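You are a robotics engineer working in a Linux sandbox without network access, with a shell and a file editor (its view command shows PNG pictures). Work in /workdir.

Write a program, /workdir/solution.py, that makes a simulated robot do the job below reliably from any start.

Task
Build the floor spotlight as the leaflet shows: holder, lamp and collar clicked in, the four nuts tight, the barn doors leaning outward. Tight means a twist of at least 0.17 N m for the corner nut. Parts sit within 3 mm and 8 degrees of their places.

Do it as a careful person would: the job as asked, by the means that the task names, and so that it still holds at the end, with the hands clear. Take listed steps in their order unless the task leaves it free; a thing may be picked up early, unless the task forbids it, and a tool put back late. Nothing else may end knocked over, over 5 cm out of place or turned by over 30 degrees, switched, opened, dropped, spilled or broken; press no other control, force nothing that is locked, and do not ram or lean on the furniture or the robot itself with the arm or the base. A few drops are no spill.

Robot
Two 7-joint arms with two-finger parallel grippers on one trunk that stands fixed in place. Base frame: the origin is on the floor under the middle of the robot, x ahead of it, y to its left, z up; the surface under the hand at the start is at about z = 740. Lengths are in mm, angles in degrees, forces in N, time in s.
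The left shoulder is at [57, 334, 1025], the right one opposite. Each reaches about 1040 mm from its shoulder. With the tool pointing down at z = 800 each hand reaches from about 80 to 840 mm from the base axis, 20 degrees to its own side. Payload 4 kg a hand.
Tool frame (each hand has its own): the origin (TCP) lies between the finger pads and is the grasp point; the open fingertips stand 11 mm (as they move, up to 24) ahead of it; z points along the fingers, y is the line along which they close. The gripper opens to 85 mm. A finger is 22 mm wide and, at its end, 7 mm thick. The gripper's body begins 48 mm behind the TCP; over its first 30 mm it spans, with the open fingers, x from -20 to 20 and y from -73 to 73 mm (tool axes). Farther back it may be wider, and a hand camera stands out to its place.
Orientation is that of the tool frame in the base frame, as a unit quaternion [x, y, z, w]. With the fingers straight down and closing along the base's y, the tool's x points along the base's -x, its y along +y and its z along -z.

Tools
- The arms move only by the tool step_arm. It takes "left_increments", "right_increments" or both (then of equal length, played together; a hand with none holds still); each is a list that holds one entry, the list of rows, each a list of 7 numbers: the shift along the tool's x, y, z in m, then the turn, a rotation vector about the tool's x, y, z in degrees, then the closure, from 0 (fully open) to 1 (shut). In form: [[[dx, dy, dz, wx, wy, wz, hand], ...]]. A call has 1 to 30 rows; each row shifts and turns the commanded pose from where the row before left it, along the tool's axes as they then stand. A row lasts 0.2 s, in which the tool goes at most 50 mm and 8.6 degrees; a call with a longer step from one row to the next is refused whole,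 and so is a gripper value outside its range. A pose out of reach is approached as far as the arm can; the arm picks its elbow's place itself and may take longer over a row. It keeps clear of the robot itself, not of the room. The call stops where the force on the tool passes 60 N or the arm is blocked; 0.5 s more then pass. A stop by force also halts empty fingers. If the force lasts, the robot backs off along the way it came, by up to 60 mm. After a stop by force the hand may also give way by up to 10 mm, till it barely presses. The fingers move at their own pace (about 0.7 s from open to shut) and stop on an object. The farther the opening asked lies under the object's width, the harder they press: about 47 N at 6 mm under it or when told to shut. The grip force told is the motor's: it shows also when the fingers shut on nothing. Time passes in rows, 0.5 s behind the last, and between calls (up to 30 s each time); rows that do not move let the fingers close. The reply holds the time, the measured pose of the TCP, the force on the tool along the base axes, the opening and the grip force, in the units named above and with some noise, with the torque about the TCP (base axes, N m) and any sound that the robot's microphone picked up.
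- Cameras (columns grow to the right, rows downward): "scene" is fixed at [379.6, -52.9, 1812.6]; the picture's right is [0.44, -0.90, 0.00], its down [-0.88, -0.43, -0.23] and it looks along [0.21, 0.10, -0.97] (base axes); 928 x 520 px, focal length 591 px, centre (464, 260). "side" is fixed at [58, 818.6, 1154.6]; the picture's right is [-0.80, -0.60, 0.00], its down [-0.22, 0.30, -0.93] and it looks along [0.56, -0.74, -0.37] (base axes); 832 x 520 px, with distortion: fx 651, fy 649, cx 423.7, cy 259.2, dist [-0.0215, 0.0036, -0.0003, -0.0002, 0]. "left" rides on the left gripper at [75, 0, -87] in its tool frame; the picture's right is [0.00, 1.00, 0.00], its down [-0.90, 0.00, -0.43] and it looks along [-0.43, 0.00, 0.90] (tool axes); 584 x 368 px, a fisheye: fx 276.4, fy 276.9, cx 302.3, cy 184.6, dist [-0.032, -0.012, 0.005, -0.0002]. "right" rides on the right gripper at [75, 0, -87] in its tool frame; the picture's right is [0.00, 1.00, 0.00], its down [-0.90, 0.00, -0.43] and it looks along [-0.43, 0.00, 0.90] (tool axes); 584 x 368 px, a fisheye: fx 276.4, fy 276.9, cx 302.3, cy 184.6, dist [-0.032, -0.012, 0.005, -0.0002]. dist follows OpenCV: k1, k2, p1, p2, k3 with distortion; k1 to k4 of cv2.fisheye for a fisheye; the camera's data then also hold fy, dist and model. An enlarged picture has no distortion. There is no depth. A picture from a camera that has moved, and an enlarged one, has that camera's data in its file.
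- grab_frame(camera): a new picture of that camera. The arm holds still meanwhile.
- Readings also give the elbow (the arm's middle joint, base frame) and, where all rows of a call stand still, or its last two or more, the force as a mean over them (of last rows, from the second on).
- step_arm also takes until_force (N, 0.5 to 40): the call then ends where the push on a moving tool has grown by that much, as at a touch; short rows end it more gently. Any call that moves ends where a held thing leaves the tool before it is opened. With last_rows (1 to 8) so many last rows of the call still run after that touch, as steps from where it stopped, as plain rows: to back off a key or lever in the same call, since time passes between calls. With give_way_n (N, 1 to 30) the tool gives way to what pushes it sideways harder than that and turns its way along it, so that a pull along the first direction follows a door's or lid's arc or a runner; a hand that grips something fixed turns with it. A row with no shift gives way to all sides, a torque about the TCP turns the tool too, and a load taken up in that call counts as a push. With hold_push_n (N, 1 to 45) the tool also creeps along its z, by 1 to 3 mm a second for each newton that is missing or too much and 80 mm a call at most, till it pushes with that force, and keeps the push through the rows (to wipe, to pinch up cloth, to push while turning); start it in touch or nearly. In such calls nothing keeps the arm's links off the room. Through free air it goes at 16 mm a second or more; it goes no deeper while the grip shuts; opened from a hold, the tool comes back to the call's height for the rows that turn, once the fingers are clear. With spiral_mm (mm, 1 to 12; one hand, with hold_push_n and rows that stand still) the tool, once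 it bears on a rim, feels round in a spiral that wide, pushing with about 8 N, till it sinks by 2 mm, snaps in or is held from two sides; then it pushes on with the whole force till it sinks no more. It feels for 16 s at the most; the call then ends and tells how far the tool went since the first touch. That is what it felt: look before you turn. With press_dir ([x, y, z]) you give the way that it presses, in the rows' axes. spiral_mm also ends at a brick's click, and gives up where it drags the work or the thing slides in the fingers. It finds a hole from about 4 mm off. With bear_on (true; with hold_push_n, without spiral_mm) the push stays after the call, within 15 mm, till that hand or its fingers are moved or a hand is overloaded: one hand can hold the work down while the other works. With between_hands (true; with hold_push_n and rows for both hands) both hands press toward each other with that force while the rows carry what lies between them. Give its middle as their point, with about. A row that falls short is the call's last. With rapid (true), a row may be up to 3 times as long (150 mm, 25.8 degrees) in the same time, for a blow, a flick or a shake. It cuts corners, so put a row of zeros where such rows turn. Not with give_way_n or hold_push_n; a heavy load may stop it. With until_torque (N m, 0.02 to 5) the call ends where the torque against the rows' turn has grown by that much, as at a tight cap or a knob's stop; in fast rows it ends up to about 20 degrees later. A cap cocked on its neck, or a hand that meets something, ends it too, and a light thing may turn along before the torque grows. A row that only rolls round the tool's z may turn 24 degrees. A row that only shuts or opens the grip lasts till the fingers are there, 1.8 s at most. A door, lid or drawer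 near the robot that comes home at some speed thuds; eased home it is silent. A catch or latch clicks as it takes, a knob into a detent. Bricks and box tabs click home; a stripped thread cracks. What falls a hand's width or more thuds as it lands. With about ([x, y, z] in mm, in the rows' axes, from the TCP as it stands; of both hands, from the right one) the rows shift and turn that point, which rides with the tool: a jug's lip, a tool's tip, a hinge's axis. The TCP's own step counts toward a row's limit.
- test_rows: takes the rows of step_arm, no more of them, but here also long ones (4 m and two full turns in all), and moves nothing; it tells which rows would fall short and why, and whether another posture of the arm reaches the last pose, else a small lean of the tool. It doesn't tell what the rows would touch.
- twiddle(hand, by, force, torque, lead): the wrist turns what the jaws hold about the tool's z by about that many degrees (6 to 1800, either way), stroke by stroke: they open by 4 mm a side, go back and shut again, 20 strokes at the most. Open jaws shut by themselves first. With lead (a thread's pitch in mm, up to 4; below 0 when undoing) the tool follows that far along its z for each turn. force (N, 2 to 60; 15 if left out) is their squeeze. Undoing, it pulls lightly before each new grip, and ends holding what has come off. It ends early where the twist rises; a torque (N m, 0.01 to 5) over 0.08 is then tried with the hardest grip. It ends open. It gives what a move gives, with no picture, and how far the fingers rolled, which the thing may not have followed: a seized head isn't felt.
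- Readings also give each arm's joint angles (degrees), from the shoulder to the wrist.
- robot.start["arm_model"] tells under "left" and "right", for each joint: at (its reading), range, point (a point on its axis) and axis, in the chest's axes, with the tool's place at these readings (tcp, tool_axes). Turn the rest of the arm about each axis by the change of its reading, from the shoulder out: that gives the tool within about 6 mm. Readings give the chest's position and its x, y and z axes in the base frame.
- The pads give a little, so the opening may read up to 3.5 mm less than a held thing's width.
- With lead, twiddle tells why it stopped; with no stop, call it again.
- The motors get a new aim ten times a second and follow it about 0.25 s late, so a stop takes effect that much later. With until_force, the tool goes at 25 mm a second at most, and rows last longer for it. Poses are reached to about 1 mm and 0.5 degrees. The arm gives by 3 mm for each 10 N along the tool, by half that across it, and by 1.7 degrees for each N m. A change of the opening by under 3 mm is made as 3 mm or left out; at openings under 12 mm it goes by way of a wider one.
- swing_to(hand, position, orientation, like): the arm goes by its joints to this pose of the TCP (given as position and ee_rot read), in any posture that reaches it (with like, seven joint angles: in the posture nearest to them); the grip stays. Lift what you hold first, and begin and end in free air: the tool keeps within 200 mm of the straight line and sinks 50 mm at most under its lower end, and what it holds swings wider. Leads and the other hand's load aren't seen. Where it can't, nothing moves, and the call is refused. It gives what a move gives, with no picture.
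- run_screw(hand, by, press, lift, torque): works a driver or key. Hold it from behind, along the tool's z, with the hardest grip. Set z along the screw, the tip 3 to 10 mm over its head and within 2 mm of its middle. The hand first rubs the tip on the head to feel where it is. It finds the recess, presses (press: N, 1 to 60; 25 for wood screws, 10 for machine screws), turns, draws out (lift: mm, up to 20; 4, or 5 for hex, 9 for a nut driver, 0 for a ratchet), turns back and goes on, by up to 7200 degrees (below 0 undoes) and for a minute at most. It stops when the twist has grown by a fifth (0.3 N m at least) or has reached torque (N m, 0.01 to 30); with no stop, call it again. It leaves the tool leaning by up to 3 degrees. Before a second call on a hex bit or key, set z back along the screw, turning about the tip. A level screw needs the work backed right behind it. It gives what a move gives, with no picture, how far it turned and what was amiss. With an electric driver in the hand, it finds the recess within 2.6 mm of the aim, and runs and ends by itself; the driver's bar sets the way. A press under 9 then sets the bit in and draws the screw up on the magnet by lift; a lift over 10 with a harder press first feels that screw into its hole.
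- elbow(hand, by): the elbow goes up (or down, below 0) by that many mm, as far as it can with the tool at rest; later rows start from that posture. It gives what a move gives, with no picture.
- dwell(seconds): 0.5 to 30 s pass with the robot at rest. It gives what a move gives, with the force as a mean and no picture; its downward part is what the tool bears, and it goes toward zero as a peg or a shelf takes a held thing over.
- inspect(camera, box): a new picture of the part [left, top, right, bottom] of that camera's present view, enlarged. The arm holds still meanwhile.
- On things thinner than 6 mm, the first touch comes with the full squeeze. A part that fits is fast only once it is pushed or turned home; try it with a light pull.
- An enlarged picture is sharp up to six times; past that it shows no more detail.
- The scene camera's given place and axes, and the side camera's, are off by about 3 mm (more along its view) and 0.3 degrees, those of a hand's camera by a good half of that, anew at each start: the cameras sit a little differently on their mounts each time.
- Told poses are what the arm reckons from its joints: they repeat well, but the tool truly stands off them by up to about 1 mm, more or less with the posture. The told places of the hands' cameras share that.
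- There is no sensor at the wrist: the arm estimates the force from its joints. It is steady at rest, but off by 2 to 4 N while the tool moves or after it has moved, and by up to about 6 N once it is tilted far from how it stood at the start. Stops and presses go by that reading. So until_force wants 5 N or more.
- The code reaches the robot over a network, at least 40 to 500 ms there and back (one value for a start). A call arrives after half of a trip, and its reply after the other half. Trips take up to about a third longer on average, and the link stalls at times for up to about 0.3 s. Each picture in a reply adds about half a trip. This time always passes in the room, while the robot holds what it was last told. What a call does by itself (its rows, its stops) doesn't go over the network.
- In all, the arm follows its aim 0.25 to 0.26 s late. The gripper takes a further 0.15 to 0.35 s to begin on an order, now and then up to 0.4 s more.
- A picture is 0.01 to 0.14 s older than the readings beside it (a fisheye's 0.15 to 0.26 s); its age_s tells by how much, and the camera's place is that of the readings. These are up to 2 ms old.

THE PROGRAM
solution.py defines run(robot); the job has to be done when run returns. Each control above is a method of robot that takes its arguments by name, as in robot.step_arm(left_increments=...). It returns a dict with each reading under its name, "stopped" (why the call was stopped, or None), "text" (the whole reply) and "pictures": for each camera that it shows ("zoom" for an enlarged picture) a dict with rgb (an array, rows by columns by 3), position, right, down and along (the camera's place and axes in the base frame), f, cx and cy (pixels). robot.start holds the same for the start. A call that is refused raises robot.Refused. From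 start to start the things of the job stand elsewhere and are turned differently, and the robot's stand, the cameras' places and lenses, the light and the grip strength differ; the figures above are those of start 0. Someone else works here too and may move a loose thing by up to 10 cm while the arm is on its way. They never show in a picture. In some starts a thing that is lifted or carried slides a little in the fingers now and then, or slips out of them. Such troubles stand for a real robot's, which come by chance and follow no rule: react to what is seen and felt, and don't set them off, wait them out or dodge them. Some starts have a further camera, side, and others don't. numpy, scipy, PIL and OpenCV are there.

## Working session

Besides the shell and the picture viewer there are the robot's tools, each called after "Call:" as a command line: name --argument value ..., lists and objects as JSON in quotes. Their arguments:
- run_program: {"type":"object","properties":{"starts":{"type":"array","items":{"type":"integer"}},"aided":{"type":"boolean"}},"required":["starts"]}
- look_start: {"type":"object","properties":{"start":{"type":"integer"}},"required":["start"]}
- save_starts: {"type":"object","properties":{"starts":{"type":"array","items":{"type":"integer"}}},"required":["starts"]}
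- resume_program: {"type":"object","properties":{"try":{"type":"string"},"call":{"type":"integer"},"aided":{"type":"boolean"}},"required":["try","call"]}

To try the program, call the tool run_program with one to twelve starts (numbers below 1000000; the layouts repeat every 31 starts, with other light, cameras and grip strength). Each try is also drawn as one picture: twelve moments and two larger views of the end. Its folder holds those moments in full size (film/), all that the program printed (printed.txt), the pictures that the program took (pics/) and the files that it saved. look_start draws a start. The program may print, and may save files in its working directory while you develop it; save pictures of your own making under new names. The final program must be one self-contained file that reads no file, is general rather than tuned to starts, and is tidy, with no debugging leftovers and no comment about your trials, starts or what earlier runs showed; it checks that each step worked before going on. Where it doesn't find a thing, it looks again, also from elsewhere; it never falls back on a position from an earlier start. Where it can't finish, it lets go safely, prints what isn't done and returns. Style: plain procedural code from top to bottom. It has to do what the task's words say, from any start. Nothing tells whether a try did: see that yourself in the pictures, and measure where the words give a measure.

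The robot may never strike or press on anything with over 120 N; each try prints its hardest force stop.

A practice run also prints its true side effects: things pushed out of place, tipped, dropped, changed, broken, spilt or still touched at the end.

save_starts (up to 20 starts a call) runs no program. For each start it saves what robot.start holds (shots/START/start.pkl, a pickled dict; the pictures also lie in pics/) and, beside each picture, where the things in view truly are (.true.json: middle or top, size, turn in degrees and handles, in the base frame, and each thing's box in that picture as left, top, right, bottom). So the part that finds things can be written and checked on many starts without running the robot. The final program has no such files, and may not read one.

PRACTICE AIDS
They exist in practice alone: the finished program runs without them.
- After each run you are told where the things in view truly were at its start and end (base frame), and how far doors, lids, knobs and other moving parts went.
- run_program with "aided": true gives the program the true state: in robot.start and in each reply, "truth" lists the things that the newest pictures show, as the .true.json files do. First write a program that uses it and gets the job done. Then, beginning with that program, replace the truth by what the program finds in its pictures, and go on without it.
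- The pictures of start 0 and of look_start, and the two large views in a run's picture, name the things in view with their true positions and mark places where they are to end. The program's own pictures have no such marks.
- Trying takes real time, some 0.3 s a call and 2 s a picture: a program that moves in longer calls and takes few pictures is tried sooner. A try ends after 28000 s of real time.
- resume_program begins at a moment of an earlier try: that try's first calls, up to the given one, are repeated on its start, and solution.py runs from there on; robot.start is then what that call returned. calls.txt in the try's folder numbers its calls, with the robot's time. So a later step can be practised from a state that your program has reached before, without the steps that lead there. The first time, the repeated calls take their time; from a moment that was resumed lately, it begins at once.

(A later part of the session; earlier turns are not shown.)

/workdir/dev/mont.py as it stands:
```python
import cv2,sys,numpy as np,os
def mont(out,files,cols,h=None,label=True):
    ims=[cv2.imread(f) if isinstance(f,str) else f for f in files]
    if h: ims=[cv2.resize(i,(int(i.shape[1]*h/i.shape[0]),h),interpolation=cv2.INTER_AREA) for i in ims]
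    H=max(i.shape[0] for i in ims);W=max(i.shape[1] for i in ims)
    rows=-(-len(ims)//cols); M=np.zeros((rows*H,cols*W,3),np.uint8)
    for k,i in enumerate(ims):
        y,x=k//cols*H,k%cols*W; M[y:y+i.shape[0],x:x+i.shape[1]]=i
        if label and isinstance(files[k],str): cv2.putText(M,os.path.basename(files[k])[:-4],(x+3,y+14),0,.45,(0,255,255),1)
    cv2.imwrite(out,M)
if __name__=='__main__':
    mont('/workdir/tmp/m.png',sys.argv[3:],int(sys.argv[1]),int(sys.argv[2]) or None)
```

```bash
cd /workdir; cat dev/p5_plan.py dev/p6_see.py
```

```text
# ---------------------------------------------------------------- the hand and the room it needs

def tip_of(width):
    """How far the fingertips stand ahead of the TCP."""
    return float(np.interp(width, (0, 12, 25, 40, 60, 85), (24.1, 24.4, 24.1, 22.8, 19.3, 11.3)))


def opening_for(width):
    return float(np.clip(width + 8, 13, 85))


def hand_boxes(narrow, wide):
    """Low and high corners of boxes that hold the +y half of the hand at any opening from narrow to wide."""
    tip, near, far = tip_of(narrow), narrow / 2, wide / 2
    return np.float32([((-11, near, tip - 37.5), (11, far + 7.5, tip)),
                       ((-8, near + 3, tip - 40), (8, far + 13.5, tip - 7)),
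                       ((-15, near - 4, tip - 58), (15, far + 32, tip - 35)),
                       ((-22, -20, -105), (22, max(65, far + 33), tip - 49)),
                       ((-42, -20, -150), (42, 42, -76)),
                       ((30, -20, -120), (106, 20, -74)),
                       ((-61, -20, -110), (-37, 24, -64)),
                       ((-55, -20, -360), (55, 55, -128)),
                       ((0, -20, -205), (92, 42, -128))])


def hand_points(boxes, counts):
    """A lattice of points in each box of both halves of the hand."""
    points = np.vstack([np.stack(np.meshgrid(*np.linspace(low, high, counts).T), -1).reshape(-1, 3) for low, high in boxes])
    return np.vstack([points, points * (1, -1, 1)])


def room(pose, boxes, points):
    """The gap (mm, 25 at most) between the points and the hand at the pose, or on its way there along its z."""
    local = (points - np.float32(pose[:3, 3])) @ np.float32(pose[:3, :3])
    x, y, z = local[(local[:, 2] < 50) & (local[:, 2] > -380) & (np.abs(local[:, 1]) < 100)].T
    low, high, y = boxes[:, 0, :, None], boxes[:, 1, :, None], np.abs(y)
    outside = np.maximum(np.maximum(low[:, 0] - x, x - high[:, 0]), np.maximum(low[:, 1] - y, y - high[:, 1]))
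    return float(np.maximum(outside, z - high[:, 2]).min(initial=25))


def surface(kind):
    return np.vstack([SHAPES[kind]["points"], SHAPES[kind]["skin"]])


def obstacles(near, without=()):
    """Points on the known things: all of those near the point, and a share of those farther off."""
    points = np.vstack([np.empty((0, 3))] + [carry(thing["pose"], surface(thing["kind"])) for thing in state["things"]
                                             if not any(thing is other for other in without)])
    distance, share = norm(points - near), np.arange(len(points))
    return np.float32(points[(distance < 60) | (distance < 130) & (share % 3 == 0) | (points[:, 2] > TABLE + 35) & (share % 9 == 0)])


def arm_room(hand, pose, points):
    """The gap between the points and the forearm."""
    swing, lift = np.radians(joints_for(hand, pose)[:2])
    elbow = state["shoulder"][hand] + UPPER_ARM * links("ZY", swing, lift)[:, 2]
    forearm = pose[:3, 3] - WRIST_TO_TCP * pose[:3, 2] - elbow
    part = np.clip((points - elbow) @ forearm / (forearm @ forearm), 0, 1)
    return norm(points - elbow - part[:, None] * forearm).min(initial=200) - 65


# ---------------------------------------------------------------- ways to grip each part

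def both_ends(low, high, dips):
    return [((0, 0, high), Y, -Z, dips), ((0, 0, low), Y, Z, dips)]


BLADE, BLADE_NORMAL = turn_x(-LEAN)[:3, 2], turn_x(-LEAN)[:3, 1]
CHORD = unit(BLADE * 44.6 + Z * 15.7)
PANEL_PINCHES = [((x, 0, 79), Y, -Z, (12, 18)) for x in (-24, 0, 24)] \
    + [((side * 42.3, 0, 45), Y, -side * X, (18,)) for side in (-1, 1)] + [((0, 0, 39.5), Z, Y, (0.9,))]

# A pinch: a point, the line along which the fingers close, the way in, and how far past the point the pads may dip.
PINCHES = {
    "chassis": [((45, side * 45, 60), Y, -X, (8,)) for side in (-1, 1)] + [((side * 45, 45, 60), X, -Y, (8,)) for side in (-1, 1)],
    "holder": both_ends(0, 24, (9, 14, 20)) + [((0, 0, 12), Y, X, (6, 11))],
    "reflector": both_ends(21.5, 30, (8, 12, 17)) + [((0, 0, 26), Y, X, (10,))],
    "ring": both_ends(3.8, 20, (9, 13, 18)) + [((0, 0, 12), Y, X, (10,))],
    "lens": both_ends(7, 19, (7, 10.5, 16)) + [((0, 0, 13), Y, X, (10,))],
    "nut": both_ends(4, 14, (7.4, 10, 13)) + [((0, 0, 9), Y, X, (6, 10))],
    "lamp": both_ends(0, 38, (12, 17)) + [((0, 0, z), Y, X, (3.5, 5.8)) for z in (-1, 30)],
    "louvred panel": PANEL_PINCHES,
    "plain panel": PANEL_PINCHES,
    "mount": [((0, 0, 13.7), Y, -Z, (5.1,))],
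    "collar": both_ends(8, 24.6, (9, 15)) + [((side * 36, 0, 24.6), Y, -Z, (10,)) for side in (-1, 1)] + [((0, 0, 14), Y, X, (10,))],
    "filter": [((0, -25.5, 24), across, -Z, (10, 15)) for across in (X, Y)]
    + [((0, 4, 2), X, way * Z, (1.3, 5)) for way in (-1, 1)],
    "leaf": [((0, 0.8, -11), X, way * BLADE_NORMAL, (1.8, 2.8, 4.2, 5.6, 9)) for way in (-1, 1)]
    + [((0, 0.8, -15.7), across, Z, (12,)) for across in (X, Y)]
    + [(BLADE * 44.6 + X * x, BLADE_NORMAL, -BLADE, (14, 22)) for x in (-20, 0, 20)]
    + [(BLADE * 29 + X * side * 31, BLADE_NORMAL, -side * X, (14, 22)) for side in (-1, 1)]
    + [(BLADE * 20 - Z * 8, CHORD, way * np.cross(X, CHORD), (1.5, 3, 6)) for way in (-1, 1)],
}


def grip_at(kind, tip):
    """The grip that results with the middle of the fingertips at that frame of the part, or None."""
    points = carry(inv(tip), surface(kind))
    inside = np.minimum(11 - np.abs(points[:, 0]), np.minimum(-points[:, 2], points[:, 2] + 37.5))
    between_pads = (inside > 0) & (np.abs(points[:, 1]) < (12 if kind == "chassis" else 60))
    if not between_pads.any():
        return None
    low, high = points[between_pads, 1].min(), points[between_pads, 1].max()
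    centres, spreads = [], []
    for face in (low, high):
        weights = np.clip(inside / 2.5, 0, 1) * (np.abs(points[:, 1] - face) < 0.45) + 1e-9
        centres.append(np.average(points, 0, weights))
        spreads.append(np.sqrt(weights @ norm(points - centres[-1]) ** 2 / weights.sum()) * np.sqrt(weights.max()))
    width, spread = high - low, min(spreads)
    frame = tip @ shift(0, (low + high) / 2, -tip_of(width))
    if not 2 < width < 82.5 or spread < 0.9 or norm((centres[0] - centres[1])[::2]) > 3 + 0.15 * width \
            or room(frame, hand_boxes(width + 1.2, opening_for(width)), surface(kind)) < 0.4:
        return None
    lever = norm(carry(tip, np.mean(centres, 0)) - SHAPES[kind]["skin"].mean(0))
    return {"frame": frame, "width": width, "cost": (2 + lever / 10) / spread + (0.4 if width > 78 else 0)}


def grips_of(kind):
    """All the grips on a part: the tool's frame in the part's frame, the width, and a cost for a weak hold."""
    if kind not in state["grips"]:
        grips = []
        for point, across, inward, dips in PINCHES[kind]:
            pinch = shift(*point)
            pinch[:3, :3] = np.c_[np.cross(across, inward), across, inward]
            for lean in (0, 8, -8, 17, -17, 30, -30, 45, -45, 60, -60):
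                for dip in dips:
                    tips = [pinch @ shift(aside, 0, dip - 11 * abs(np.sin(np.radians(lean)))) @ turn_y(lean) for aside in (0, 3, -3, 6, -6)]
                    found = [grip for grip in (grip_at(kind, tip) for tip in tips) if grip]
                    if found:
                        best = min(found, key=lambda grip: round(grip["cost"], 1))
                        grips += [best, {**best, "frame": best["frame"] @ turn_z(180)}]
        state["grips"][kind] = grips
    return state["grips"][kind]


def likes(kind):
    """The turns that leave a part looking the same."""
    return [turn_z(yaw) for yaw in range(0, 360, 15)] if KINDS[kind]["round"] else symmetries(kind)


def ways_to_hold(kind, poses, grips, without, rise, lean=65, hands=HANDS):
    """For each hand and grip that can hold the part at one of the poses and lift it by rise, the best way, cheapest first."""
    poses, ways = np.array(poses), []
    points = obstacles(carry(poses[0], middle_of(SHAPES[kind])), without)
    tall = points[points[:, 2] > TABLE + 60]
    for index, grip in enumerate(grips):
        boxes, tools = hand_boxes(grip["width"], opening_for(grip["width"])), poses @ grip["frame"]
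        leans = np.degrees(np.arccos(np.clip(-tools[:, 2, 2], -1, 1)))
        fits = (leans <= lean) & ((hand_points(boxes, 2) @ tools[:, 2, :3].T + tools[:, 2, 3]).min(0) > TABLE + 0.45)
        gaps = {}
        for hand in hands if fits.any() else ():
            costs = np.where(fits, (leans / 50) ** 2, np.inf) + np.max([strain(hand, tools), strain(hand, tools @ shift(z=-30)), strain(hand, shift(z=rise) @ tools)], 0)
            best = {"cost": np.inf}
            for at in np.argsort(costs):
                if costs[at] >= best["cost"] - 0.2:
                    break
                if at not in gaps:
                    gaps[at] = room(tools[at], boxes, points)
                    gaps[at] = min(gaps[at], room(shift(z=18) @ tools[at], boxes, points)) if gaps[at] > 0.8 and leans[at] > 3 else gaps[at]
                if gaps[at] > 0.8 and costs[at] + 3 / gaps[at] < best["cost"] and arm_room(hand, tools[at], tall) > 0:
                    best = {"cost": costs[at] + 3 / gaps[at], "hand": hand, "grip": grip, "index": index, "pose": poses[at], "gap": gaps[at]}
            ways += [best] if best["cost"] < np.inf else []
    return sorted(ways, key=lambda way: way["cost"] + way["grip"]["cost"])


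# ---------------------------------------------------------------- getting a part from one grip into another

def other_than(hand):
    return HANDS[hand == "left"]


def hands_apart(first, second):
    """The gap between two hands with these grips on one part."""
    boxes = [hand_boxes(grip["width"], opening_for(grip["width"])) for grip in (first, second)]
    points = np.float32(np.vstack([hand_points(boxes[0][:3], 5), hand_points(boxes[0][3:], 4)]))
    relative = inv(first["frame"]) @ second["frame"]
    return min(room(relative, boxes[1][:2], points), room(relative, boxes[1][2:], points) - 8)


MEETING_TURNS = np.array([placed(turn(vector), (0, 0, 0)) for vector in Rotation.random(1500, 1).as_rotvec(degrees=True)])


def meeting(kind, giver, given, taken):
    """The cost and the pose of a part in the air at which both hands can have it in their grips."""
    taker, best = other_than(giver), (np.inf, None)
    for spot in state["meeting spots"]:
        poses = shift(*spot) @ MEETING_TURNS @ shift(*-middle_of(SHAPES[kind]))
        tools = {giver: poses @ given["frame"], taker: poses @ taken["frame"]}
        costs = sum(np.maximum(strain(hand, tools[hand]), strain(hand, tools[hand] @ shift(z=-80)))
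                    + np.where(tools[hand][:, 2, 2] < 0.1, 0.5 * (1 + SIDE[hand] * tools[hand][:, 1, 2]), np.inf) for hand in HANDS)
        costs[tools["right"][:, 1, 2] - tools["left"][:, 1, 2] < 0.8] = np.inf
        points = obstacles(spot)
        for at in np.argsort(costs)[:6]:
            if costs[at] < best[0] and all(room(tools[hand][at] @ shift(z=z), hand_boxes(0, 85), points) > 20 for hand in HANDS for z in (0, -80)):
                best = costs[at], poses[at]
    return best


def varied(ways, most):
    """The cheapest ways that differ from each other."""
    kept = []
    for way in ways:
        if len(kept) < most and all(way["hand"] != other["hand"] or rows_between(way["grip"]["frame"], other["grip"]["frame"], 4) > 2.4 for other in kept):
            kept.append(way)
    return kept


def handover(kind, firsts, seconds):
    """The cheapest passing of a part from one of the first ways to hold it to one of the second."""
    pairs = [(first["cost"] + first["grip"]["cost"] + second["cost"] + second["grip"]["cost"], first, second, like)
             for first in firsts for second in seconds if first["hand"] != second["hand"] for like in likes(kind)[::2 if KINDS[kind]["round"] else 1]]
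    best, tries = {"cost": np.inf}, 0
    for cost, first, second, like in sorted(pairs, key=lambda pair: pair[0]):
        taken = {**second["grip"], "frame": like @ second["grip"]["frame"]}
        if cost + 1 >= best["cost"] or tries > 60:
            break
        if angle_between(first["grip"]["frame"][:3, 2], taken["frame"][:3, 2]) > 55 and (gap := hands_apart(first["grip"], taken)) > 3:
            tries += 1
            strained, pose = meeting(kind, first["hand"], first["grip"], taken)
            if cost + strained + 6 / gap < best["cost"]:
                best = {"cost": cost + strained + 6 / gap, "first": first, "taken": taken, "meeting": pose}
    return best


def free_spots(kind, without):
    """Places on the table with room for the part and a hand, the roomiest first."""
    points = np.vstack([carry(thing["pose"], surface(thing["kind"])[::12]) for thing in state["things"]
                        if not any(thing is other for other in without)])[:, :2]
    spots = [(x, y) for x in range(300, 800, 20) for y in range(-400, 700, 20)]
    spaces = [min(norm(points - spot).min(), cv2.pointPolygonTest(state["table"], spot, True)) - radius_of(SHAPES[kind]) for spot in spots]
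    return [(spot, space) for spot, space in sorted(zip(spots, spaces), key=lambda item: -item[1]) if space > 12]


def relay(thing, firsts, seconds):
    """The cheapest way to set the part down where one of the second ways to hold it can take it up again."""
    kind, options, best = thing["kind"], [], {"cost": np.inf}
    lies = np.array([resting(kind, turn_z(yaw) @ lie) for lie in KINDS[kind]["lies"] for yaw in range(0, 360, 15)])
    spots = free_spots(kind, [thing])
    if not spots or "panel" in kind:
        return best
    poses = np.array([shift(*spot) @ lies for spot, _ in spots])
    crowding = np.array([15 / min(space, 70) for _, space in spots])[:, None]
    after = np.min([strain(way["hand"], shift(z=40) @ poses @ way["grip"]["frame"]) + way["cost"] + way["grip"]["cost"] for way in seconds[:4]], 0)
    after = after.min(1, keepdims=True) if KINDS[kind]["round"] else after
    for first in firsts[:6]:
        costs = strain(first["hand"], shift(z=40) @ poses @ first["grip"]["frame"]) + after + crowding
        options += [(costs[at].min() + first["cost"] + first["grip"]["cost"], first, poses[at][costs[at] < costs[at].min() + 0.7])
                    for at in np.argsort(costs.min(1))[:12] if costs[at].min() < np.inf]
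    for cost, first, places in sorted(options, key=lambda option: option[0]):
        if cost >= best["cost"]:
            break
        for way in ways_to_hold(kind, places, [first["grip"]], [thing], 40, hands=[first["hand"]]):
            again = ways_to_hold(kind, [way["pose"] @ like for like in likes(kind)], [second["grip"] for second in seconds[:4]],
                                 [thing], 40, hands={second["hand"] for second in seconds[:4]})
            if again and cost + 3 / way["gap"] + 3 / again[0]["gap"] < best["cost"]:
                best = {"cost": cost + 3 / way["gap"] + 3 / again[0]["gap"], "first": first, "down": way}
    return best


def route(thing, firsts, lasts):
    """How to get the part from one of the first ways to hold it into one of the last: straight, by way of the table,
    or from hand to hand."""
    kind, ends = thing["kind"], {(way["hand"], way["index"]): way for way in lasts}
    routes = [{"cost": way["cost"] + way["grip"]["cost"] + ends[key]["cost"], "first": way, "last": ends[key]}
              for way in firsts if (key := (way["hand"], way["index"])) in ends] + [{"cost": np.inf}]
    firsts, lasts = varied(firsts, 24), varied(lasts, 24)
    for extra, planner in ((3, lambda: relay(thing, firsts, lasts)), (5, lambda: handover(kind, firsts, lasts)),
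                           (9, lambda: handover(kind, firsts, go_betweens(kind, lasts)))):
        if firsts and lasts and min(option["cost"] for option in routes) > extra + 2.5:
            option = planner()
            routes.append({**option, "cost": option["cost"] + extra})
    return min(routes, key=lambda option: option["cost"])


def go_betweens(kind, lasts):
    """Ways to hold the part from which the other hand can take it in one of the last ways."""
    ways = [{"hand": hand, "grip": grip, "cost": 0} for grip in sorted(grips_of(kind), key=lambda grip: grip["cost"])
            for hand in {other_than(way["hand"]) for way in lasts}]
    onward = [(way, handover(kind, [way], lasts[:6])["cost"]) for way in varied(ways, 60)]
    return [{**way, "cost": cost - way["grip"]["cost"]} for way, cost in onward if cost < np.inf]


# ---------------------------------------------------------------- looking from nearby

def look(hand, point, half):
    """An enlarged picture, from the hand's camera, of what lies within half (mm) of the point."""
    lens = state["lenses"][hand]
    ray = carry(inv(tool(hand) @ lens["mount"]), point)
    reach = min(lens["f"] * half / norm(ray), 150)
    middle = np.array([lens["cx"], lens["cy"]]) + lens["f"] * np.radians(angle_between(ray, Z)) * unit(ray[:2])
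    middle = np.clip(middle, reach + 1, np.subtract(lens["rgb"].shape[1::-1], reach + 1))
    call("dwell", seconds=0.5)
    reply = call("inspect", camera=hand, box=np.r_[middle - reach, middle + reach].tolist())
    return as_picture(reply["pictures"]["zoom"], state["correction"][hand])


def pads_at(width):
    tip = tip_of(width)
    side = [(11, tip - 37.5), (11, tip - 4.65), (9.65, tip - 1.35), (6.35, tip)]
    outline = side + [(-x, z) for x, z in side[::-1]]
    pad = prism(outline, width / 2, width / 2 + 1.55) + prism(outline, width / 2 + 1.55, width / 2 + 6.62)
    return shape_of(round_about(moved(turn_x(90), pad), 2), 1)


def calibrate(hand):
    """Learns from the finger pads how the hand's camera sits on its mount. Returns how well they showed."""
    scores = []
    for width, play in ((85, 3), (45, 0.5)):
        width = set_grip(hand, width)
        picture = look(hand, tool(hand)[:3, 3], 25 + 0.4 * width)
        pads, score = max((fit(pads_at(width), tool(hand) @ shift(x, y), [picture], (play, play, play, 0.1, 0.1, 0.1),
                               widths=(play / 2, 0.7, 0.4, 0.25), prior=tool(hand))
                           for x, y in ((0, 0), (play, 0), (-play, 0), (0, play), (0, -play))), key=lambda item: item[1])
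        state["correction"][hand] = state["correction"][hand] @ inv(picture["pose"]) @ tool(hand) @ inv(pads) @ picture["pose"]
        scores.append(score)
    return min(scores)


def blockers_of(thing):
    """What may hide the thing: the hands and the things about it."""
    hands = []
    for hand in HANDS:
        width = float(reading(hand, "grip_width"))
        faces = [face for corners in hand_boxes(width, width)[:4] for face in box(*corners.T.ravel())]
        hands.append((shape_of(round_about(faces, 2), 50), tool(hand)))
    return hands + solids(centre_of(thing), radius_of(SHAPES[thing["kind"]]) + 40, [thing])


def likely_poses(shape, pose, picture, blockers, axes, reach, swivel):
    """The poses that best suit the picture's edges, the shape being shifted along the first two axes and turned about the third."""
    chosen = visible_edges(shape, pose, picture, blockers, 260)
    if len(chosen) < 10:
        return []
    pivot, step = carry(pose, middle_of(shape)), max(1.2, reach / 14)
    scale = min(1.0, 2 * norm(pivot - picture["pose"][:3, 3]) / picture["f"] / step)
    image = cv2.resize(picture["image"], None, fx=scale, fy=scale, interpolation=cv2.INTER_AREA)
    stack = stacked(edge_layers(image), image[:0, :, 0], 3).reshape(8, *image.shape[:2])
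    steps = np.arange(-int(reach / step), int(reach / step) + 1) * step
    shifts, found = np.array([(a, b) for a in steps for b in steps]) @ axes[:, :2].T, []
    for angle in np.linspace(-swivel, swivel, 2 * int(np.radians(swivel) * radius_of(shape) / step + 0.7) + 1) if swivel else (0,):
        turned = nudged(pose, pivot, np.r_[0, 0, 0, axes[:, 2] * angle])
        points = carry(turned, shape["points"][chosen])
        along = project(picture, points + shape["tangents"][chosen] @ turned[:3, :3].T) - project(picture, points)
        layers = np.round(np.arctan2(along[:, 0], -along[:, 1]) * 8 / np.pi).astype(int) % 8
        pixels = np.clip((project(picture, points + shifts[:, None]) + 0.5) * scale, 0, np.subtract(image.shape[1::-1], 1)).astype(int)
        scores = stack[layers, pixels[..., 1], pixels[..., 0]].mean(1)
        found += [(scores[index], shift(*shifts[index]) @ turned) for index in np.argsort(-scores)[:12]]
    kept = []
    for _, candidate in sorted(found, key=lambda item: -item[0]):
        if len(kept) < 3 and all(rows_between(candidate, other, 2.5 * step) > 1 for other in kept):
            kept.append(candidate)
    return kept


def locate(thing, picture, reach, play, axes=np.eye(3), swivel=6):
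    """The pose at which the picture shows a thing that is thought to be within reach (mm), and the share of its edges found."""
    shape, blockers, pose = SHAPES[thing["kind"]], blockers_of(thing), thing["pose"]
    swivel = 0 if KINDS[thing["kind"]]["round"] and abs(pose[:3, 2] @ axes[:, 2]) > 0.95 else swivel
    starts = [pose] + (likely_poses(shape, pose, picture, blockers, axes, reach, swivel) if reach else [])
    widths = (max(1, reach / 14), 0.6, 0.3)
    fits = [fit(shape, start, [picture], play, blockers, widths, axes, pose if reach < 10 else None) for start in starts]
    return max(fits, key=lambda item: item[1] - 0.04 * norm(item[0][:3, 3] - pose[:3, 3]) / max(reach, 1))


def move_chassis(pose):
    """Sets the chassis, and all that is built on it, to the pose."""
    change = pose @ inv(state["chassis"]["pose"])
    for thing in state["things"]:
        if "seat" in thing:
            thing["pose"] = change @ thing["pose"]


def label_shows(picture):
    """How much lettering the picture shows on the front and on the back of the base; nan where it is hidden."""
    chassis, amounts = state["chassis"], []
    for side in (-1, 1):
        rows = carry(chassis["pose"], [[(x, side * y, 8.2) for x in range(-24, 25)] for y in (59.5, 61, 62.5)])
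        pixels, seen = project(picture, rows), np.ones(rows.shape[:2], bool)
        for shape, pose in blockers_of(chassis) + [(SHAPES["chassis"], chassis["pose"])]:
            seen &= ~hidden(carry(inv(pose), picture["pose"][:3, 3]), carry(inv(pose), rows.reshape(-1, 3)), shape).reshape(seen.shape)
        seen &= (np.abs(pixels / picture["image"].shape[1::-1] - 0.5) < 0.5).all(2)
        steps = np.abs(np.diff(np.log(sample(picture["image"], pixels).mean(2) + 10)))[seen[:, 1:] & seen[:, :-1]]
        amounts.append(np.median(steps) if len(steps) > 60 else np.nan)
    return amounts


def scene_tiles():
    size = np.array(state["lenses"]["scene"]["rgb"].shape[1::-1])
    boxes = [np.r_[corner, corner + 0.34 * size] for corner in size * [(x, y) for y in (0, 0.33, 0.66) for x in (0, 0.33, 0.66)]]
    return [as_picture(call("inspect", camera="scene", box=np.minimum(box, np.r_[size, size]).tolist())["pictures"]["zoom"],
                       state["correction"]["scene"]) for box in boxes]
```

```bash
cd /workdir; cat dev/p7_move.py dev/p8_job.py dev/harness.py dev/build.sh dev/dbg.py dev/ov.sh tmp/x_nut.py
```

```text
# ---------------------------------------------------------------- moving through free air

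class Trouble(Exception):
    """An action did not go as planned."""


def held_by(hand):
    return state["hold"] if state["hold"] and state["hold"]["hand"] == hand else None


def arm_points(hand):
    """Points on a hand and its forearm."""
    forearm = np.linspace(carry(tool(hand), -WRIST_TO_TCP * Z), reading(hand, "elbow"), 8)
    return np.vstack([carry(tool(hand), hand_points(hand_boxes(0, 85), 4)), *(forearm + 55 * way for way in (X, Y, Z, -X, -Y, -Z))])


def raised(hand, pose, height):
    """The pose lifted to the height, and drawn toward the shoulder as far as the reach demands."""
    inward = unit((state["shoulder"][hand] - pose[:3, 3]) * (1, 1, 0))
    poses = np.array([shift(*(inward * pull + Z * max(0, height - pose[2, 3]))) @ pose for pull in range(0, 200, 15)])
    reached = np.isfinite(strain(hand, poses))
    return poses[reached.argmax()] if reached.any() else None


def hazard(hand, path, points):
    """By how much the hand and its load lack room along the path. They may have less near its ends."""
    width, hold = float(reading(hand, "grip_width")), held_by(hand)
    boxes = hand_boxes(width, width)
    if hold:
        load = carry(inv(hold["grip"]["frame"]), SHAPES[hold["thing"]["kind"]]["points"])
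        load = np.vstack([load, load * (1, -1, 1)])
        boxes = np.vstack([boxes, np.float32([(load.min(0), load.max(0))])])
    corners, tall = hand_points(boxes, 2), points[points[:, 2] > TABLE + 60]
    gaps = np.array([min(room(pose, boxes, points), carry(pose, corners)[:, 2].min() - TABLE - 25, arm_room(hand, pose, tall)) for pose in path])
    gone = np.cumsum([0] + [46 * rows_between(a, b) for a, b in zip(path, path[1:])])
    wanted = np.minimum(20, np.minimum(gaps[0] - 1 + gone / 5, gaps[-1] - 1 + (gone[-1] - gone) / 5))
    return float((np.clip(wanted - gaps, 0, None) ** 2).sum())


def ways_between(hand, start, goal):
    """Ever higher ways from the start to the goal."""
    if rows_between(start, goal) < 4:
        yield straight(start, goal, 25)
    for height in range(int(min(start[2, 3], goal[2, 3])), 1150, 30):
        for back in (0, 80):
            first, last = (raised(hand, pose @ shift(z=-back), height) for pose in (start, goal))
            if first is not None and last is not None:
                yield straight(start, first, 30) + [first] + arc(hand, first, last) + [last] + straight(last, goal, 30)
    yield arc(hand, start, goal)


def travel(hand, goal):
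    """Takes the hand to the goal by the lowest way that is clear of the things and of the other arm."""
    start, without = state["aim"][hand], [state["hold"]["thing"]] if held_by(hand) else []
    points = np.float32(np.vstack([obstacles(start[:3, 3], without), obstacles(goal[:3, 3], without), arm_points(other_than(hand))]))
    least, best = np.inf, None
    for path in ways_between(hand, start, goal):
        lack = hazard(hand, [start] + path, points)
        if lack < least - 4:
            least, best = lack, path
        if least < 4:
            break
    if follow(hand, best)["stopped"]:
        raise Trouble("the arm was stopped on its way")
    if rows_between(tool(hand), goal, 15) > 1:
        swing(hand, goal)
    if rows_between(tool(hand), goal, 2) > 1:
        line(hand, goal)
    carry_along()


def carry_along():
    if state["hold"]:
        state["hold"]["thing"]["pose"] = tool(state["hold"]["hand"]) @ inv(state["hold"]["grip"]["frame"])


def park(hand):
    """Takes the arm out of the scene camera's view and out of the other arm's way."""
    pose = shift(197, 706 * SIDE[hand], 960) @ turn_z(180 + 70 * SIDE[hand]) @ DOWN
    if rows_between(tool(hand), pose) > 1:
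        travel(hand, pose)
        call("elbow", hand=hand, by=200)
        state["aim"][hand] = tool(hand)


def viewpoint(hand, pose, back=100):
    """A pose from which the hand sees what it is to grip at the given one."""
    for distance in range(back, 20, -15):
        view = raised(hand, pose @ shift(z=-distance), TABLE + 95)
        if view is not None:
            return view
    return pose @ shift(z=-30)


# ---------------------------------------------------------------- knowing where things are

def survey():
    """Reads the table in the scene camera's pictures, keeping what still lies where it was."""
    for hand in HANDS:
        park(hand)
    pictures = scene_tiles()
    view = plan_view(pictures, (-50, -750), (1100, 1150), 1.5)
    read_table(pictures, view)
    return pictures


def refine(hand, thing):
    """Looks at a thing and its neighbours from where the hand is, and corrects their poses."""
    half = radius_of(SHAPES[thing["kind"]]) + 45
    picture = look(hand, centre_of(thing), half)
    near = [other for other in state["things"] if "seat" not in other and other["kind"] != "leaflet"
            and norm(centre_of(other) - centre_of(thing)) < half + radius_of(SHAPES[other["kind"]]) / 2]
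    for other in sorted(near, key=lambda other: other is thing):
        upright = min(angle_between(other["pose"][2, :3], lie[2, :3]) for lie in KINDS[other["kind"]]["lies"]) < 3
        tilt = 0.3 if upright and other["kind"] != "mount" else 4
        pose, score = locate(other, picture, 14, (2, 2, 1 if tilt < 1 else 2, tilt, tilt, 3))
        if score > 0.4:
            other["pose"] = pose
        elif other is thing:
            raise Trouble("the %s is not where it was" % thing["kind"])


def refine_assembly(hand, host="chassis"):
    """Looks at the chassis from where the hand is, and corrects its pose and that of the part that guides the next."""
    chassis = state["chassis"]
    picture = look(hand, carry(chassis["pose"], Z * 80), 105)
    pose, score = locate(chassis, picture, 14, (2, 2, 0.7, 0.15, 0.15, 2), swivel=3)
    move_chassis(pose)
    if host != "chassis":
        part = of_kind(host)[0]
        part["pose"] = locate(part, picture, 0, (0.7, 0.7, 0.3, 0.2, 0.2, 1))[0]
    return picture


def seat_of(step):
    host = of_kind(step["host"])[0]
    return host["pose"] @ inv(host["seat"]) @ step["seat"]


# ---------------------------------------------------------------- taking and passing on

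def slide_axes(hand):
    """The ways in which a part can slide in the fingers, and the axis about which it can turn there."""
    return tool(hand)[:3, (2, 0, 1)]


def check_hold():
    """Makes sure that the part is still in the hand, and measures how it sits there."""
    hold = state["hold"]
    hand, thing = hold["hand"], hold["thing"]
    carry_along()
    if not -5 < reading(hand, "grip_width") - hold["grip"]["width"] < 3:
        raise Trouble("the %s has left the hand" % thing["kind"])
    picture = look(hand, centre_of(thing), radius_of(SHAPES[thing["kind"]]) + 10)
    thing["pose"], score = locate(thing, picture, 5, (1, 1, 0.25, 0.7, 0.7, 3), slide_axes(hand), 9)
    hold["grip"] = {**hold["grip"], "frame": inv(thing["pose"]) @ tool(hand)}


def close_on(hand, thing, grip):
    """Goes in from a little way off and grips the thing."""
    goal = thing["pose"] @ grip["frame"]
    line(hand, goal, 5, until_force=8)
    if norm(tool(hand)[:3, 3] - goal[:3, 3]) < 3 and -5 < set_grip(hand, 0) - grip["width"] < 3:
        frame = inv(thing["pose"]) @ tool(hand)
        frame = frame @ shift(y=carry(inv(frame), grip["frame"][:3, 3])[1])
        return {"hand": hand, "thing": thing, "grip": {**grip, "frame": frame}}
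    open_and_leave(hand, grip)
    raise Trouble("the %s could not be gripped" % thing["kind"])


def open_and_leave(hand, grip, back=35):
    set_grip(hand, opening_for(grip["width"]))
    line(hand, state["aim"][hand] @ shift(z=-back), 12)


def pick_up(thing, way):
    hand, grip, thing["pose"] = way["hand"], way["grip"], way["pose"]
    set_grip(hand, opening_for(grip["width"]))
    travel(hand, thing["pose"] @ grip["frame"] @ shift(z=-30))
    state["hold"] = close_on(hand, thing, grip)
    line(hand, shift(z=40) @ state["aim"][hand], 10)
    check_hold()


def pass_over(plan):
    hold, grip = state["hold"], plan["taken"]
    giver, taker, thing = hold["hand"], other_than(hold["hand"]), hold["thing"]
    travel(giver, plan["meeting"] @ hold["grip"]["frame"])
    check_hold()
    set_grip(taker, 60)
    travel(taker, thing["pose"] @ grip["frame"] @ shift(z=-80))
    picture = look(taker, centre_of(thing), radius_of(SHAPES[thing["kind"]]) + 15)
    thing["pose"], score = locate(thing, picture, 5, (1.5, 1.5, 1.5, 1, 1, 3), slide_axes(giver))
    set_grip(taker, opening_for(grip["width"]))
    line(taker, thing["pose"] @ grip["frame"] @ shift(z=-28), 20)
    state["hold"] = close_on(taker, thing, grip)
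    open_and_leave(giver, hold["grip"], 80)
    park(giver)
    check_hold()


def set_down(way):
    hold = state["hold"]
    hand, thing = hold["hand"], hold["thing"]
    travel(hand, shift(z=40) @ way["pose"] @ hold["grip"]["frame"])
    check_hold()
    line(hand, shift(z=-1.5) @ way["pose"] @ hold["grip"]["frame"], 5, until_force=6)
    thing.update(pose=way["pose"], views=[])
    state["hold"] = None
    open_and_leave(hand, hold["grip"])


# ---------------------------------------------------------------- seating a part

def rise_for(step):
    """How far above its seat a part is clear of all that is built."""
    return max(step["entry"] + 12, 145 - step["seat"][2, 3])


def ways_to_seat(step, grips, without, hands=HANDS):
    poses = [seat_of(step) @ like for like in likes(step["kind"])]
    return ways_to_hold(step["kind"], poses, grips, without, rise_for(step), 65, hands)


def press(hand, force, **options):
    down = -tool(hand)[2, :3]
    return follow(hand, [state["aim"][hand]] * 8, hold_push_n=force, press_dir=down.tolist(), **options)


def put_home(step, way):
    hold = state["hold"]
    hand, thing, like = hold["hand"], hold["thing"], inv(seat_of(step)) @ way["pose"]
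    travel(hand, shift(z=rise_for(step)) @ way["pose"] @ hold["grip"]["frame"])
    refine_assembly(hand, step["host"])
    check_hold()
    goal = seat_of(step) @ like @ hold["grip"]["frame"]
    line(hand, shift(z=rise_for(step)) @ goal)
    for above in (9, 5, 2.5):
        line(hand, shift(z=step["entry"] + above) @ goal, 15)
    line(hand, shift(z=-1.5) @ goal, 4, until_force=8)
    heard = ""
    if step["kind"] != "nut" and tool(hand)[2, 3] - goal[2, 3] > 1.2:
        heard = press(hand, 12, spiral_mm=2.5)["text"]
    if step["clicks"] and "snap" not in heard:
        press(hand, 45)
    if step["kind"] == "nut":
        call("twiddle", hand=hand, by=1800, force=15, torque=0.25, lead=1)
        state["aim"][hand] = tool(hand)
    thing.update(pose=seat_of(step) @ like, seat=step["seat"] @ like, step=step["number"])
    state["hold"] = None
    open_and_leave(hand, hold["grip"])


def plan_for(step):
    """The best part for the step, and the way to get it to its seat."""
    kind, hold, best = step["kind"], state["hold"], ({"cost": np.inf}, None)
    for thing in [hold["thing"]] if hold else [thing for thing in of_kind(kind) if "seat" not in thing]:
        if hold:
            direct = ways_to_seat(step, [hold["grip"]], [thing], [hold["hand"]])
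            if direct:
                return {"cost": 0, "last": direct[0]}, thing
            firsts = [{"hand": hold["hand"], "grip": hold["grip"], "cost": 0, "index": -1}]
        else:
            firsts = ways_to_hold(kind, [thing["pose"] @ like for like in likes(kind)], grips_of(kind), [thing], 40)
        plan = route(thing, firsts, ways_to_seat(step, grips_of(kind), [thing]))
        plan["cost"] -= 3 * bool(thing.get("views"))
        if plan["cost"] < best[0]["cost"]:
            best = plan, thing
    return best


def advance(step):
    """Does the next action that the step calls for. Tells whether the step is done."""
    plan, thing = plan_for(step)
    if thing is None:
        raise Trouble("there is no way to take a %s to its seat" % step["kind"])
    if not state["hold"]:
        way, views = plan["first"], thing.setdefault("views", [])
        hand, goal = way["hand"], way["pose"] @ way["grip"]["frame"]
        park(other_than(hand))
        if len(views) > 2 or any(hand == other and norm(turn_vector(inv(view) @ goal)) < 35 for other, view in views):
            pick_up(thing, way)
        else:
            set_grip(hand, 70)
            travel(hand, viewpoint(hand, goal))
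            refine(hand, thing)
            views.append((hand, goal))
    elif "last" in plan:
        put_home(step, plan["last"])
        return True
    elif "down" in plan:
        set_down(plan["down"])
    else:
        pass_over(plan)
    return False


def begin(robot):
    pictures = robot.start["pictures"]
    state.update(robot=robot, readings=dict(robot.start), things=[], refuted=[], grips={}, hold=None,
                 correction={camera: np.eye(4) for camera in (*HANDS, "scene")}, closure=dict.fromkeys(HANDS, 0.0))
    state["shoulder"] = {hand: np.array(robot.start["chest position"]) + (60, 330 * SIDE[hand], 0) for hand in HANDS}
    state["aim"] = {hand: tool(hand) for hand in HANDS}
    state["lenses"] = {"scene": pictures["scene"], **{hand: {**pictures[hand], "mount": inv(tool(hand)) @ camera_pose(pictures[hand])} for hand in HANDS}}
    state["meeting spots"] = [np.array([x, y, 980.0]) for x in (430, 520) for y in (-80, 80)]
    for hand in HANDS:
        calibrate(hand)
    survey()
    state["chassis"] = of_kind("chassis")[0]
    state["chassis"]["seat"] = np.eye(4)
    for number, step in enumerate(STEPS):
        step["number"] = number


def build():
    for step in STEPS:
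        while not any(thing.get("step") == step["number"] for thing in state["things"]):
            advance(step)
    for hand in HANDS:
        park(hand)


def run(robot):
    begin(robot)
    build()


# ======== development harness
import pickle, time, os, traceback, re
np.set_printoptions(precision=2, suppress=True, linewidth=220)
H = {"calls": 0, "t0": time.time(), "n": 0}
LOG = open("log.txt", "a", buffering=1)
def say(*a): print(*a, file=LOG)
def f3(v): return "[" + " ".join("%.1f" % x for x in np.ravel(v)) + "]"
_call = call
def call(control, **a):
    r = _call(control, **a); H["calls"] += 1
    if r.get("truth"): H["truth"] = r["truth"]
    special = {k: v for k, v in a.items() if not k.endswith("increments") and k not in ("box", "press_dir")}
    if control == "step_arm": h = "left" if "left_increments" in a else "right"
    else: h = a.get("hand")
    if control in ("twiddle", "swing_to") or control == "step_arm" and (special or r["stopped"]) or re.search("click|thud|crack|ound", r["text"]):
        text = " | ".join(l for l in r["text"].split("\n") if l.strip() and not re.match(r"(time|left_|right_|chest|truth|\w+ joints allow)", l))[:600]
        say("   #%d t%.0f" % (H["calls"], r["time"]), control, special, *( (f3(r[h + "_position"]), "F", f3(r[h + "_ft_force"]), "w", r[h + "_grip_width"]) if h else ()), text)
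    return r
def overlay(thing, pose, picture, blockers, name):
    im = np.clip(picture["image"][..., ::-1] / 255, 0, 1) ** 0.7 * 255; im = np.ascontiguousarray(im.astype(np.uint8)); sh = SHAPES[thing["kind"]]
    for u in project(picture, carry(pose, sh["points"][visible_edges(sh, pose, picture, blockers, 500)])): cv2.circle(im, (int(u[0] * 16), int(u[1] * 16)), 10, (0, 0, 255), -1, cv2.LINE_AA, 4)
    cv2.imwrite(name, im, [1, 85])
_locate = locate
def locate(thing, picture, reach, play, *a, **k):
    t0 = time.time(); pose, score = _locate(thing, picture, reach, play, *a, **k); H["n"] += 1
    m = middle_of(SHAPES[thing["kind"]]); name = "o%04d_%03d.jpg" % (H["calls"], H["n"])
    say("   locate", thing["kind"], "%.2f" % score, "at", f3(carry(pose, m)), "moved", f3(carry(pose, m) - centre_of(thing)), f3(turn_vector(pose @ inv(thing["pose"]))), name, "%.1fs" % (time.time() - t0))
    overlay(thing, pose, picture, blockers_of(thing), name)
    return pose, score
def describe(way):
    t = way["pose"] @ way["grip"]["frame"] if "pose" in way else np.eye(4)
    return "%s lean%.0f w%.0f gap%.0f gc%.1f" % (way["hand"], angle_between(t[:3, 2], -Z), way["grip"]["width"], way.get("gap", 0), way["grip"]["cost"])
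_plan_for = plan_for
def plan_for(*a, **k):
    t0 = time.time(); plan, thing = _plan_for(*a, **k)
    say("  plan %.1f" % plan["cost"], *[key + ":" + describe(plan[key]) for key in ("first", "last", "down") if key in plan], "taken w%.0f" % plan["taken"]["width"] if "taken" in plan else "", "%.1fs" % (time.time() - t0))
    return plan, thing
_hazard = hazard
def hazard(*a):
    H.setdefault("haz", []).append(_hazard(*a)); return H["haz"][-1]
_travel = travel
def travel(hand, goal, *a, **k):
    H["haz"] = []; t0 = state["readings"]["time"]; _travel(hand, goal, *a, **k); t = tool(hand)
    say("   travel", hand, f3(goal[:3, 3]), "ways", len(H["haz"]), "lack %.0f" % min(H["haz"]), "err", f3(t[:3, 3] - goal[:3, 3]), f3(turn_vector(t @ inv(goal))), "q3 %.0f" % reading(hand, "joint angles")[2], "%.0fs" % (state["readings"]["time"] - t0))
_set_grip = set_grip
def set_grip(hand, width):
    w = _set_grip(hand, width)
    if width == 0: say("   shut", hand, w, "F", f3(reading(hand, "ft_force")))
    return w
_line = line
def line(hand, pose, *a, **k):
    r = _line(hand, pose, *a, **k); t = tool(hand)
    say("     line", hand, "err", f3(t[:3, 3] - pose[:3, 3]), f3(turn_vector(t @ inv(pose)))); return r
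def traced(name):
    f = globals()[name]
    def g(*a, **k):
        say("  >", name, "#%d t%.0f real%.0f" % (H["calls"], state.get("readings", {}).get("time", 0), time.time() - H["t0"]))
        try: return f(*a, **k)
        except Trouble as e: say("  !!", name, e); raise
    globals()[name] = g
for name in TRACED:
    if name in globals(): traced(name)
_advance = advance
def advance(step, *a, **k):
    pickle.dump({k: v for k, v in state.items() if k not in ("robot", "grips")}, open("ck%04d.pkl" % H["calls"], "wb"))
    say("STEP", step["number"], step["kind"], "#%d" % H["calls"])
    if STOP is not None and step["number"] >= STOP: raise KeyboardInterrupt
    return _advance(step, *a, **k)
_begin = begin
def begin(robot):
    if RESUME:
        state.update(pickle.load(open(RESUME, "rb")), robot=robot, grips={}); H["calls"] = int(RESUME[-8:-4])
        state["readings"].update(robot.start)
        for number, step in enumerate(STEPS): step["number"] = number
    else: _begin(robot)
_run = run
def run(robot):
    try: _run(robot)
    except KeyboardInterrupt: pass
    except Exception: traceback.print_exc(file=LOG); print(traceback.format_exc()[-500:])
    print("calls", H["calls"], "sim %.0f" % state["readings"]["time"], "real %.0f" % (time.time() - H["t0"]), "cpu %.0f" % time.process_time(), "steps", sum("step" in t for t in state["things"]))
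#!/bin/bash
# usage: build.sh final | build.sh dev [STOP] [RESUME.pkl] [extra.py]
cd /workdir
cat dev/p[1-9]_*.py > solution.py
if [ "$1" = dev ]; then
  echo "STOP=${2:-None}; RESUME='${3:+/workdir/$3}'; TRACED='survey pick_up pass_over set_down put_home refine tighten drag_chassis study verify recover nudge'.split()" >> solution.py
  cat dev/harness.py >> solution.py
  [ -n "$4" ] && cat $4 >> solution.py
fi
python3 -c "import ast;ast.parse(open('/workdir/solution.py').read())" && wc -l solution.py
import pickle, time, os
np.set_printoptions(precision=2,suppress=True,linewidth=220)
def boot(robot):
    state.update(robot=robot, readings=dict(robot.start))
    state['shoulder']={h:np.array(robot.start['chest position'])+(60,330*SIDE[h],0) for h in HANDS}
    state['aim']={h:tool(h) for h in HANDS}
    state['closure']={h:float(np.clip(1-reading(h,'grip_width')/85,0,1)) for h in HANDS}
def err(h,T):
    t=tool(h); return np.r_[t[:3,3]-T[:3,3],turn_vector(t@inv(T))]
#!/bin/bash
# ov.sh rundir cols height numbers...
d=$1; c=$2; h=$3; shift 3; f=""
for n in "$@"; do f="$f $(ls /workdir/runs/$d/o*_$(printf %03d $n).jpg)"; done
python3 /workdir/dev/mont.py $c $h $f
def put_home(step, way):
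    hold = state["hold"]
    hand, thing, like = hold["hand"], hold["thing"], inv(seat_of(step)) @ way["pose"]
    travel(hand, shift(z=rise_for(step)) @ way["pose"] @ hold["grip"]["frame"])
    refine_assembly(hand, step["host"]); check_hold()
    goal = seat_of(step) @ like @ hold["grip"]["frame"]; say(hold['grip'])
    line(hand, shift(z=rise_for(step)) @ goal)
    for above in (9, 5, 2.5): line(hand, shift(z=step["entry"] + above) @ goal, 15)
    line(hand, shift(z=-3) @ goal, 3, until_force=6)
    say('left', tool(hand)[2,3]-goal[2,3])
    for k in range(10):
        carry_along()
        r = call("twiddle", hand=hand, by=360, force=15, torque=0.25, lead=1); state["aim"][hand] = tool(hand); state['closure'][hand]=1-reading(hand,'grip_width')/85
        say('left', tool(hand)[2,3]-goal[2,3], reading(hand,'torque'), reading(hand,'joint angles'))
        pic = look(hand, centre_of(thing), 30)
        p,s = locate(thing, pic, 0, (.3,.3,3,1,1,1)); say('nut z', p[2,3]-seat_of(step)[2,3])
        if 'tight' in r['text'] or 'rose' in r['text'] or p[2,3]-seat_of(step)[2,3]<.3 and k>3: break
    raise KeyboardInterrupt
```

```bash
cd /workdir; ls runs/021_start0 runs/021_start0/film; cat runs/021_start0/printed.txt | tail -30; tail -30 runs/021_start0/log.txt; ls runs
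```

```text
runs/021_start0:
calls.txt
ck0279.pkl
ck0287.pkl
film
film.png
log.txt
o0287_001.jpg
o0287_002.jpg
pics
printed.txt
solution.py

runs/021_start0/film:
00_202s.png
01_235s.png
02_249s.png
03_278s.png
04_310s.png
05_346s.png
06_365s.png
07_407s.png
08_455s.png
09_507s.png
10_535s.png
11_585s.png
e(step, *a, **k)
  File "solution.py", line 1466, in advance
    pick_up(thing, way)
    ~~~~~~~^^^^^^^^^^^^
  File "solution.py", line 1570, in g
    try: return f(*a, **k)
                ~^^^^^^^^^
  File "solution.py", line 1364, in pick_up
    state["hold"] = close_on(hand, thing, grip)
                    ~~~~~~~~^^^^^^^^^^^^^^^^^^^
  File "solution.py", line 1352, in close_on
    raise Trouble("the %s could not be gripped" % thing["kind"])
<run_path>.Trouble: the nut could not be gripped

calls 293 sim 585 real 779 cpu 8 steps 9
   travel left [579.9 -142.1 800.7] ways 1 lack 0 err [0.6 0.1 0.4] [-0.3 0.1 0.1] q3 -11 2s
   #290 t580 step_arm {'until_force': 8} [580.1 -142.3 769.8] F [-0.3 1.2 -0.7] w 30.8 
     line left err [0.1 -0.2 -0.9] [0.0 -0.2 -0.1]
   shut left 0.0 F [0.4 0.5 -0.7]
     line left err [-0.9 -0.5 -0.2] [0.0 -0.1 -0.0]
  !! pick_up the nut could not be gripped
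Traceback (most recent call last):
  File "solution.py", line 1590, in run
    try: _run(robot)
         ~~~~^^^^^^^
  File "solution.py", line 1509, in run
    build()
    ~~~~~^^
  File "solution.py", line 1502, in build
    advance(step)
    ~~~~~~~^^^^^^
  File "solution.py", line 1580, in advance
    return _advance(step, *a, **k)
  File "solution.py", line 1466, in advance
    pick_up(thing, way)
    ~~~~~~~^^^^^^^^^^^^
  File "solution.py", line 1570, in g
    try: return f(*a, **k)
                ~^^^^^^^^^
  File "solution.py", line 1364, in pick_up
    state["hold"] = close_on(hand, thing, grip)
                    ~~~~~~~~^^^^^^^^^^^^^^^^^^^
  File "solution.py", line 1352, in close_on
    raise Trouble("the %s could not be gripped" % thing["kind"])
<run_path>.Trouble: the nut could not be gripped
003_start3
005_start0
006_start0
007_start11
007_start16
008_start0
009_start0
010_start0
010_start1
010_start10
010_start11
010_start2
010_start3
010_start4
010_start5
010_start6
010_start7
010_start8
010_start9
011_start12
011_start13
011_start14
011_start15
011_start16
011_start17
011_start18
011_start19
011_start20
011_start21
012_start22
012_start23
012_start24
012_start25
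012_start26
012_start27
012_start28
012_start29
012_start30
013_start0
014_start0
015_start0
016_start0
017_start0
018_start0
019_start0
020_start0
021_start0
```

```bash
cd /workdir; cat runs/021_start0/log.txt | head -30; ls runs/021_start0/pics | tail -5; tail -20 runs/021_start0/calls.txt; python3 dev/mont.py 3 420 runs/021_start0/o0287_00*.jpg runs/021_start0/film/11_585s.png
```

```text
STEP 9 nut #279
  plan 1.5 first:left lean0 w22 gap19 gc0.8 last:left lean0 w22 gap7 gc0.8  3.6s
     line right err [-0.1 -0.2 0.4] [-0.1 -0.2 -0.0]
   travel right [197.0 -706.0 960.0] ways 1 lack 0 err [-0.1 -0.2 0.4] [-0.1 -0.2 -0.0] q3 27 11s
   travel left [585.9 -143.1 870.8] ways 2 lack 0 err [-0.1 -0.5 0.5] [-0.2 0.3 -0.5] q3 -11 8s
  > refine #285 t570 real756
   locate nut 0.86 at [599.5 -200.9 746.8] moved [-5.7 1.1 -0.2] [-0.0 0.0 0.2] o0287_001.jpg 0.1s
   locate nut 0.89 at [580.0 -142.1 747.0] moved [-6.0 1.0 -0.0] [0.0 0.0 0.1] o0287_002.jpg 0.0s
STEP 9 nut #287
  plan -1.5 first:left lean0 w22 gap19 gc0.8 last:left lean0 w22 gap7 gc0.8  3.4s
  > pick_up #287 t571 real762
   travel left [579.9 -142.1 800.7] ways 1 lack 0 err [0.6 0.1 0.4] [-0.3 0.1 0.1] q3 -11 2s
   #290 t580 step_arm {'until_force': 8} [580.1 -142.3 769.8] F [-0.3 1.2 -0.7] w 30.8 
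     line left err [0.1 -0.2 -0.9] [0.0 -0.2 -0.1]
   shut left 0.0 F [0.4 0.5 -0.7]
     line left err [-0.9 -0.5 -0.2] [0.0 -0.1 -0.0]
  !! pick_up the nut could not be gripped
Traceback (most recent call last):
  File "solution.py", line 1590, in run
    try: _run(robot)
         ~~~~^^^^^^^
  File "solution.py", line 1509, in run
    build()
    ~~~~~^^
  File "solution.py", line 1502, in build
    advance(step)
    ~~~~~~~^^^^^^
  File "solution.py", line 1580, in advance
    return _advance(step, *a, **k)
  File "solution.py", line 1466, in advance
333_zoom.json
333_zoom.png
274 539.3 s step_arm
275 540.3 s step_arm
276 541.4 s step_arm
277 543.4 s step_arm
278 545.3 s step_arm
279 546.8 s step_arm
280 556.9 s step_arm
281 558.0 s step_arm
282 559.1 s elbow
283 561.0 s step_arm
284 567.9 s step_arm
285 569.5 s step_arm
286 570.9 s dwell
287 571.2 s inspect
288 576.6 s step_arm
289 578.1 s step_arm
290 580.3 s step_arm
291 581.8 s step_arm
292 583.4 s step_arm
293 584.9 s step_arm
```

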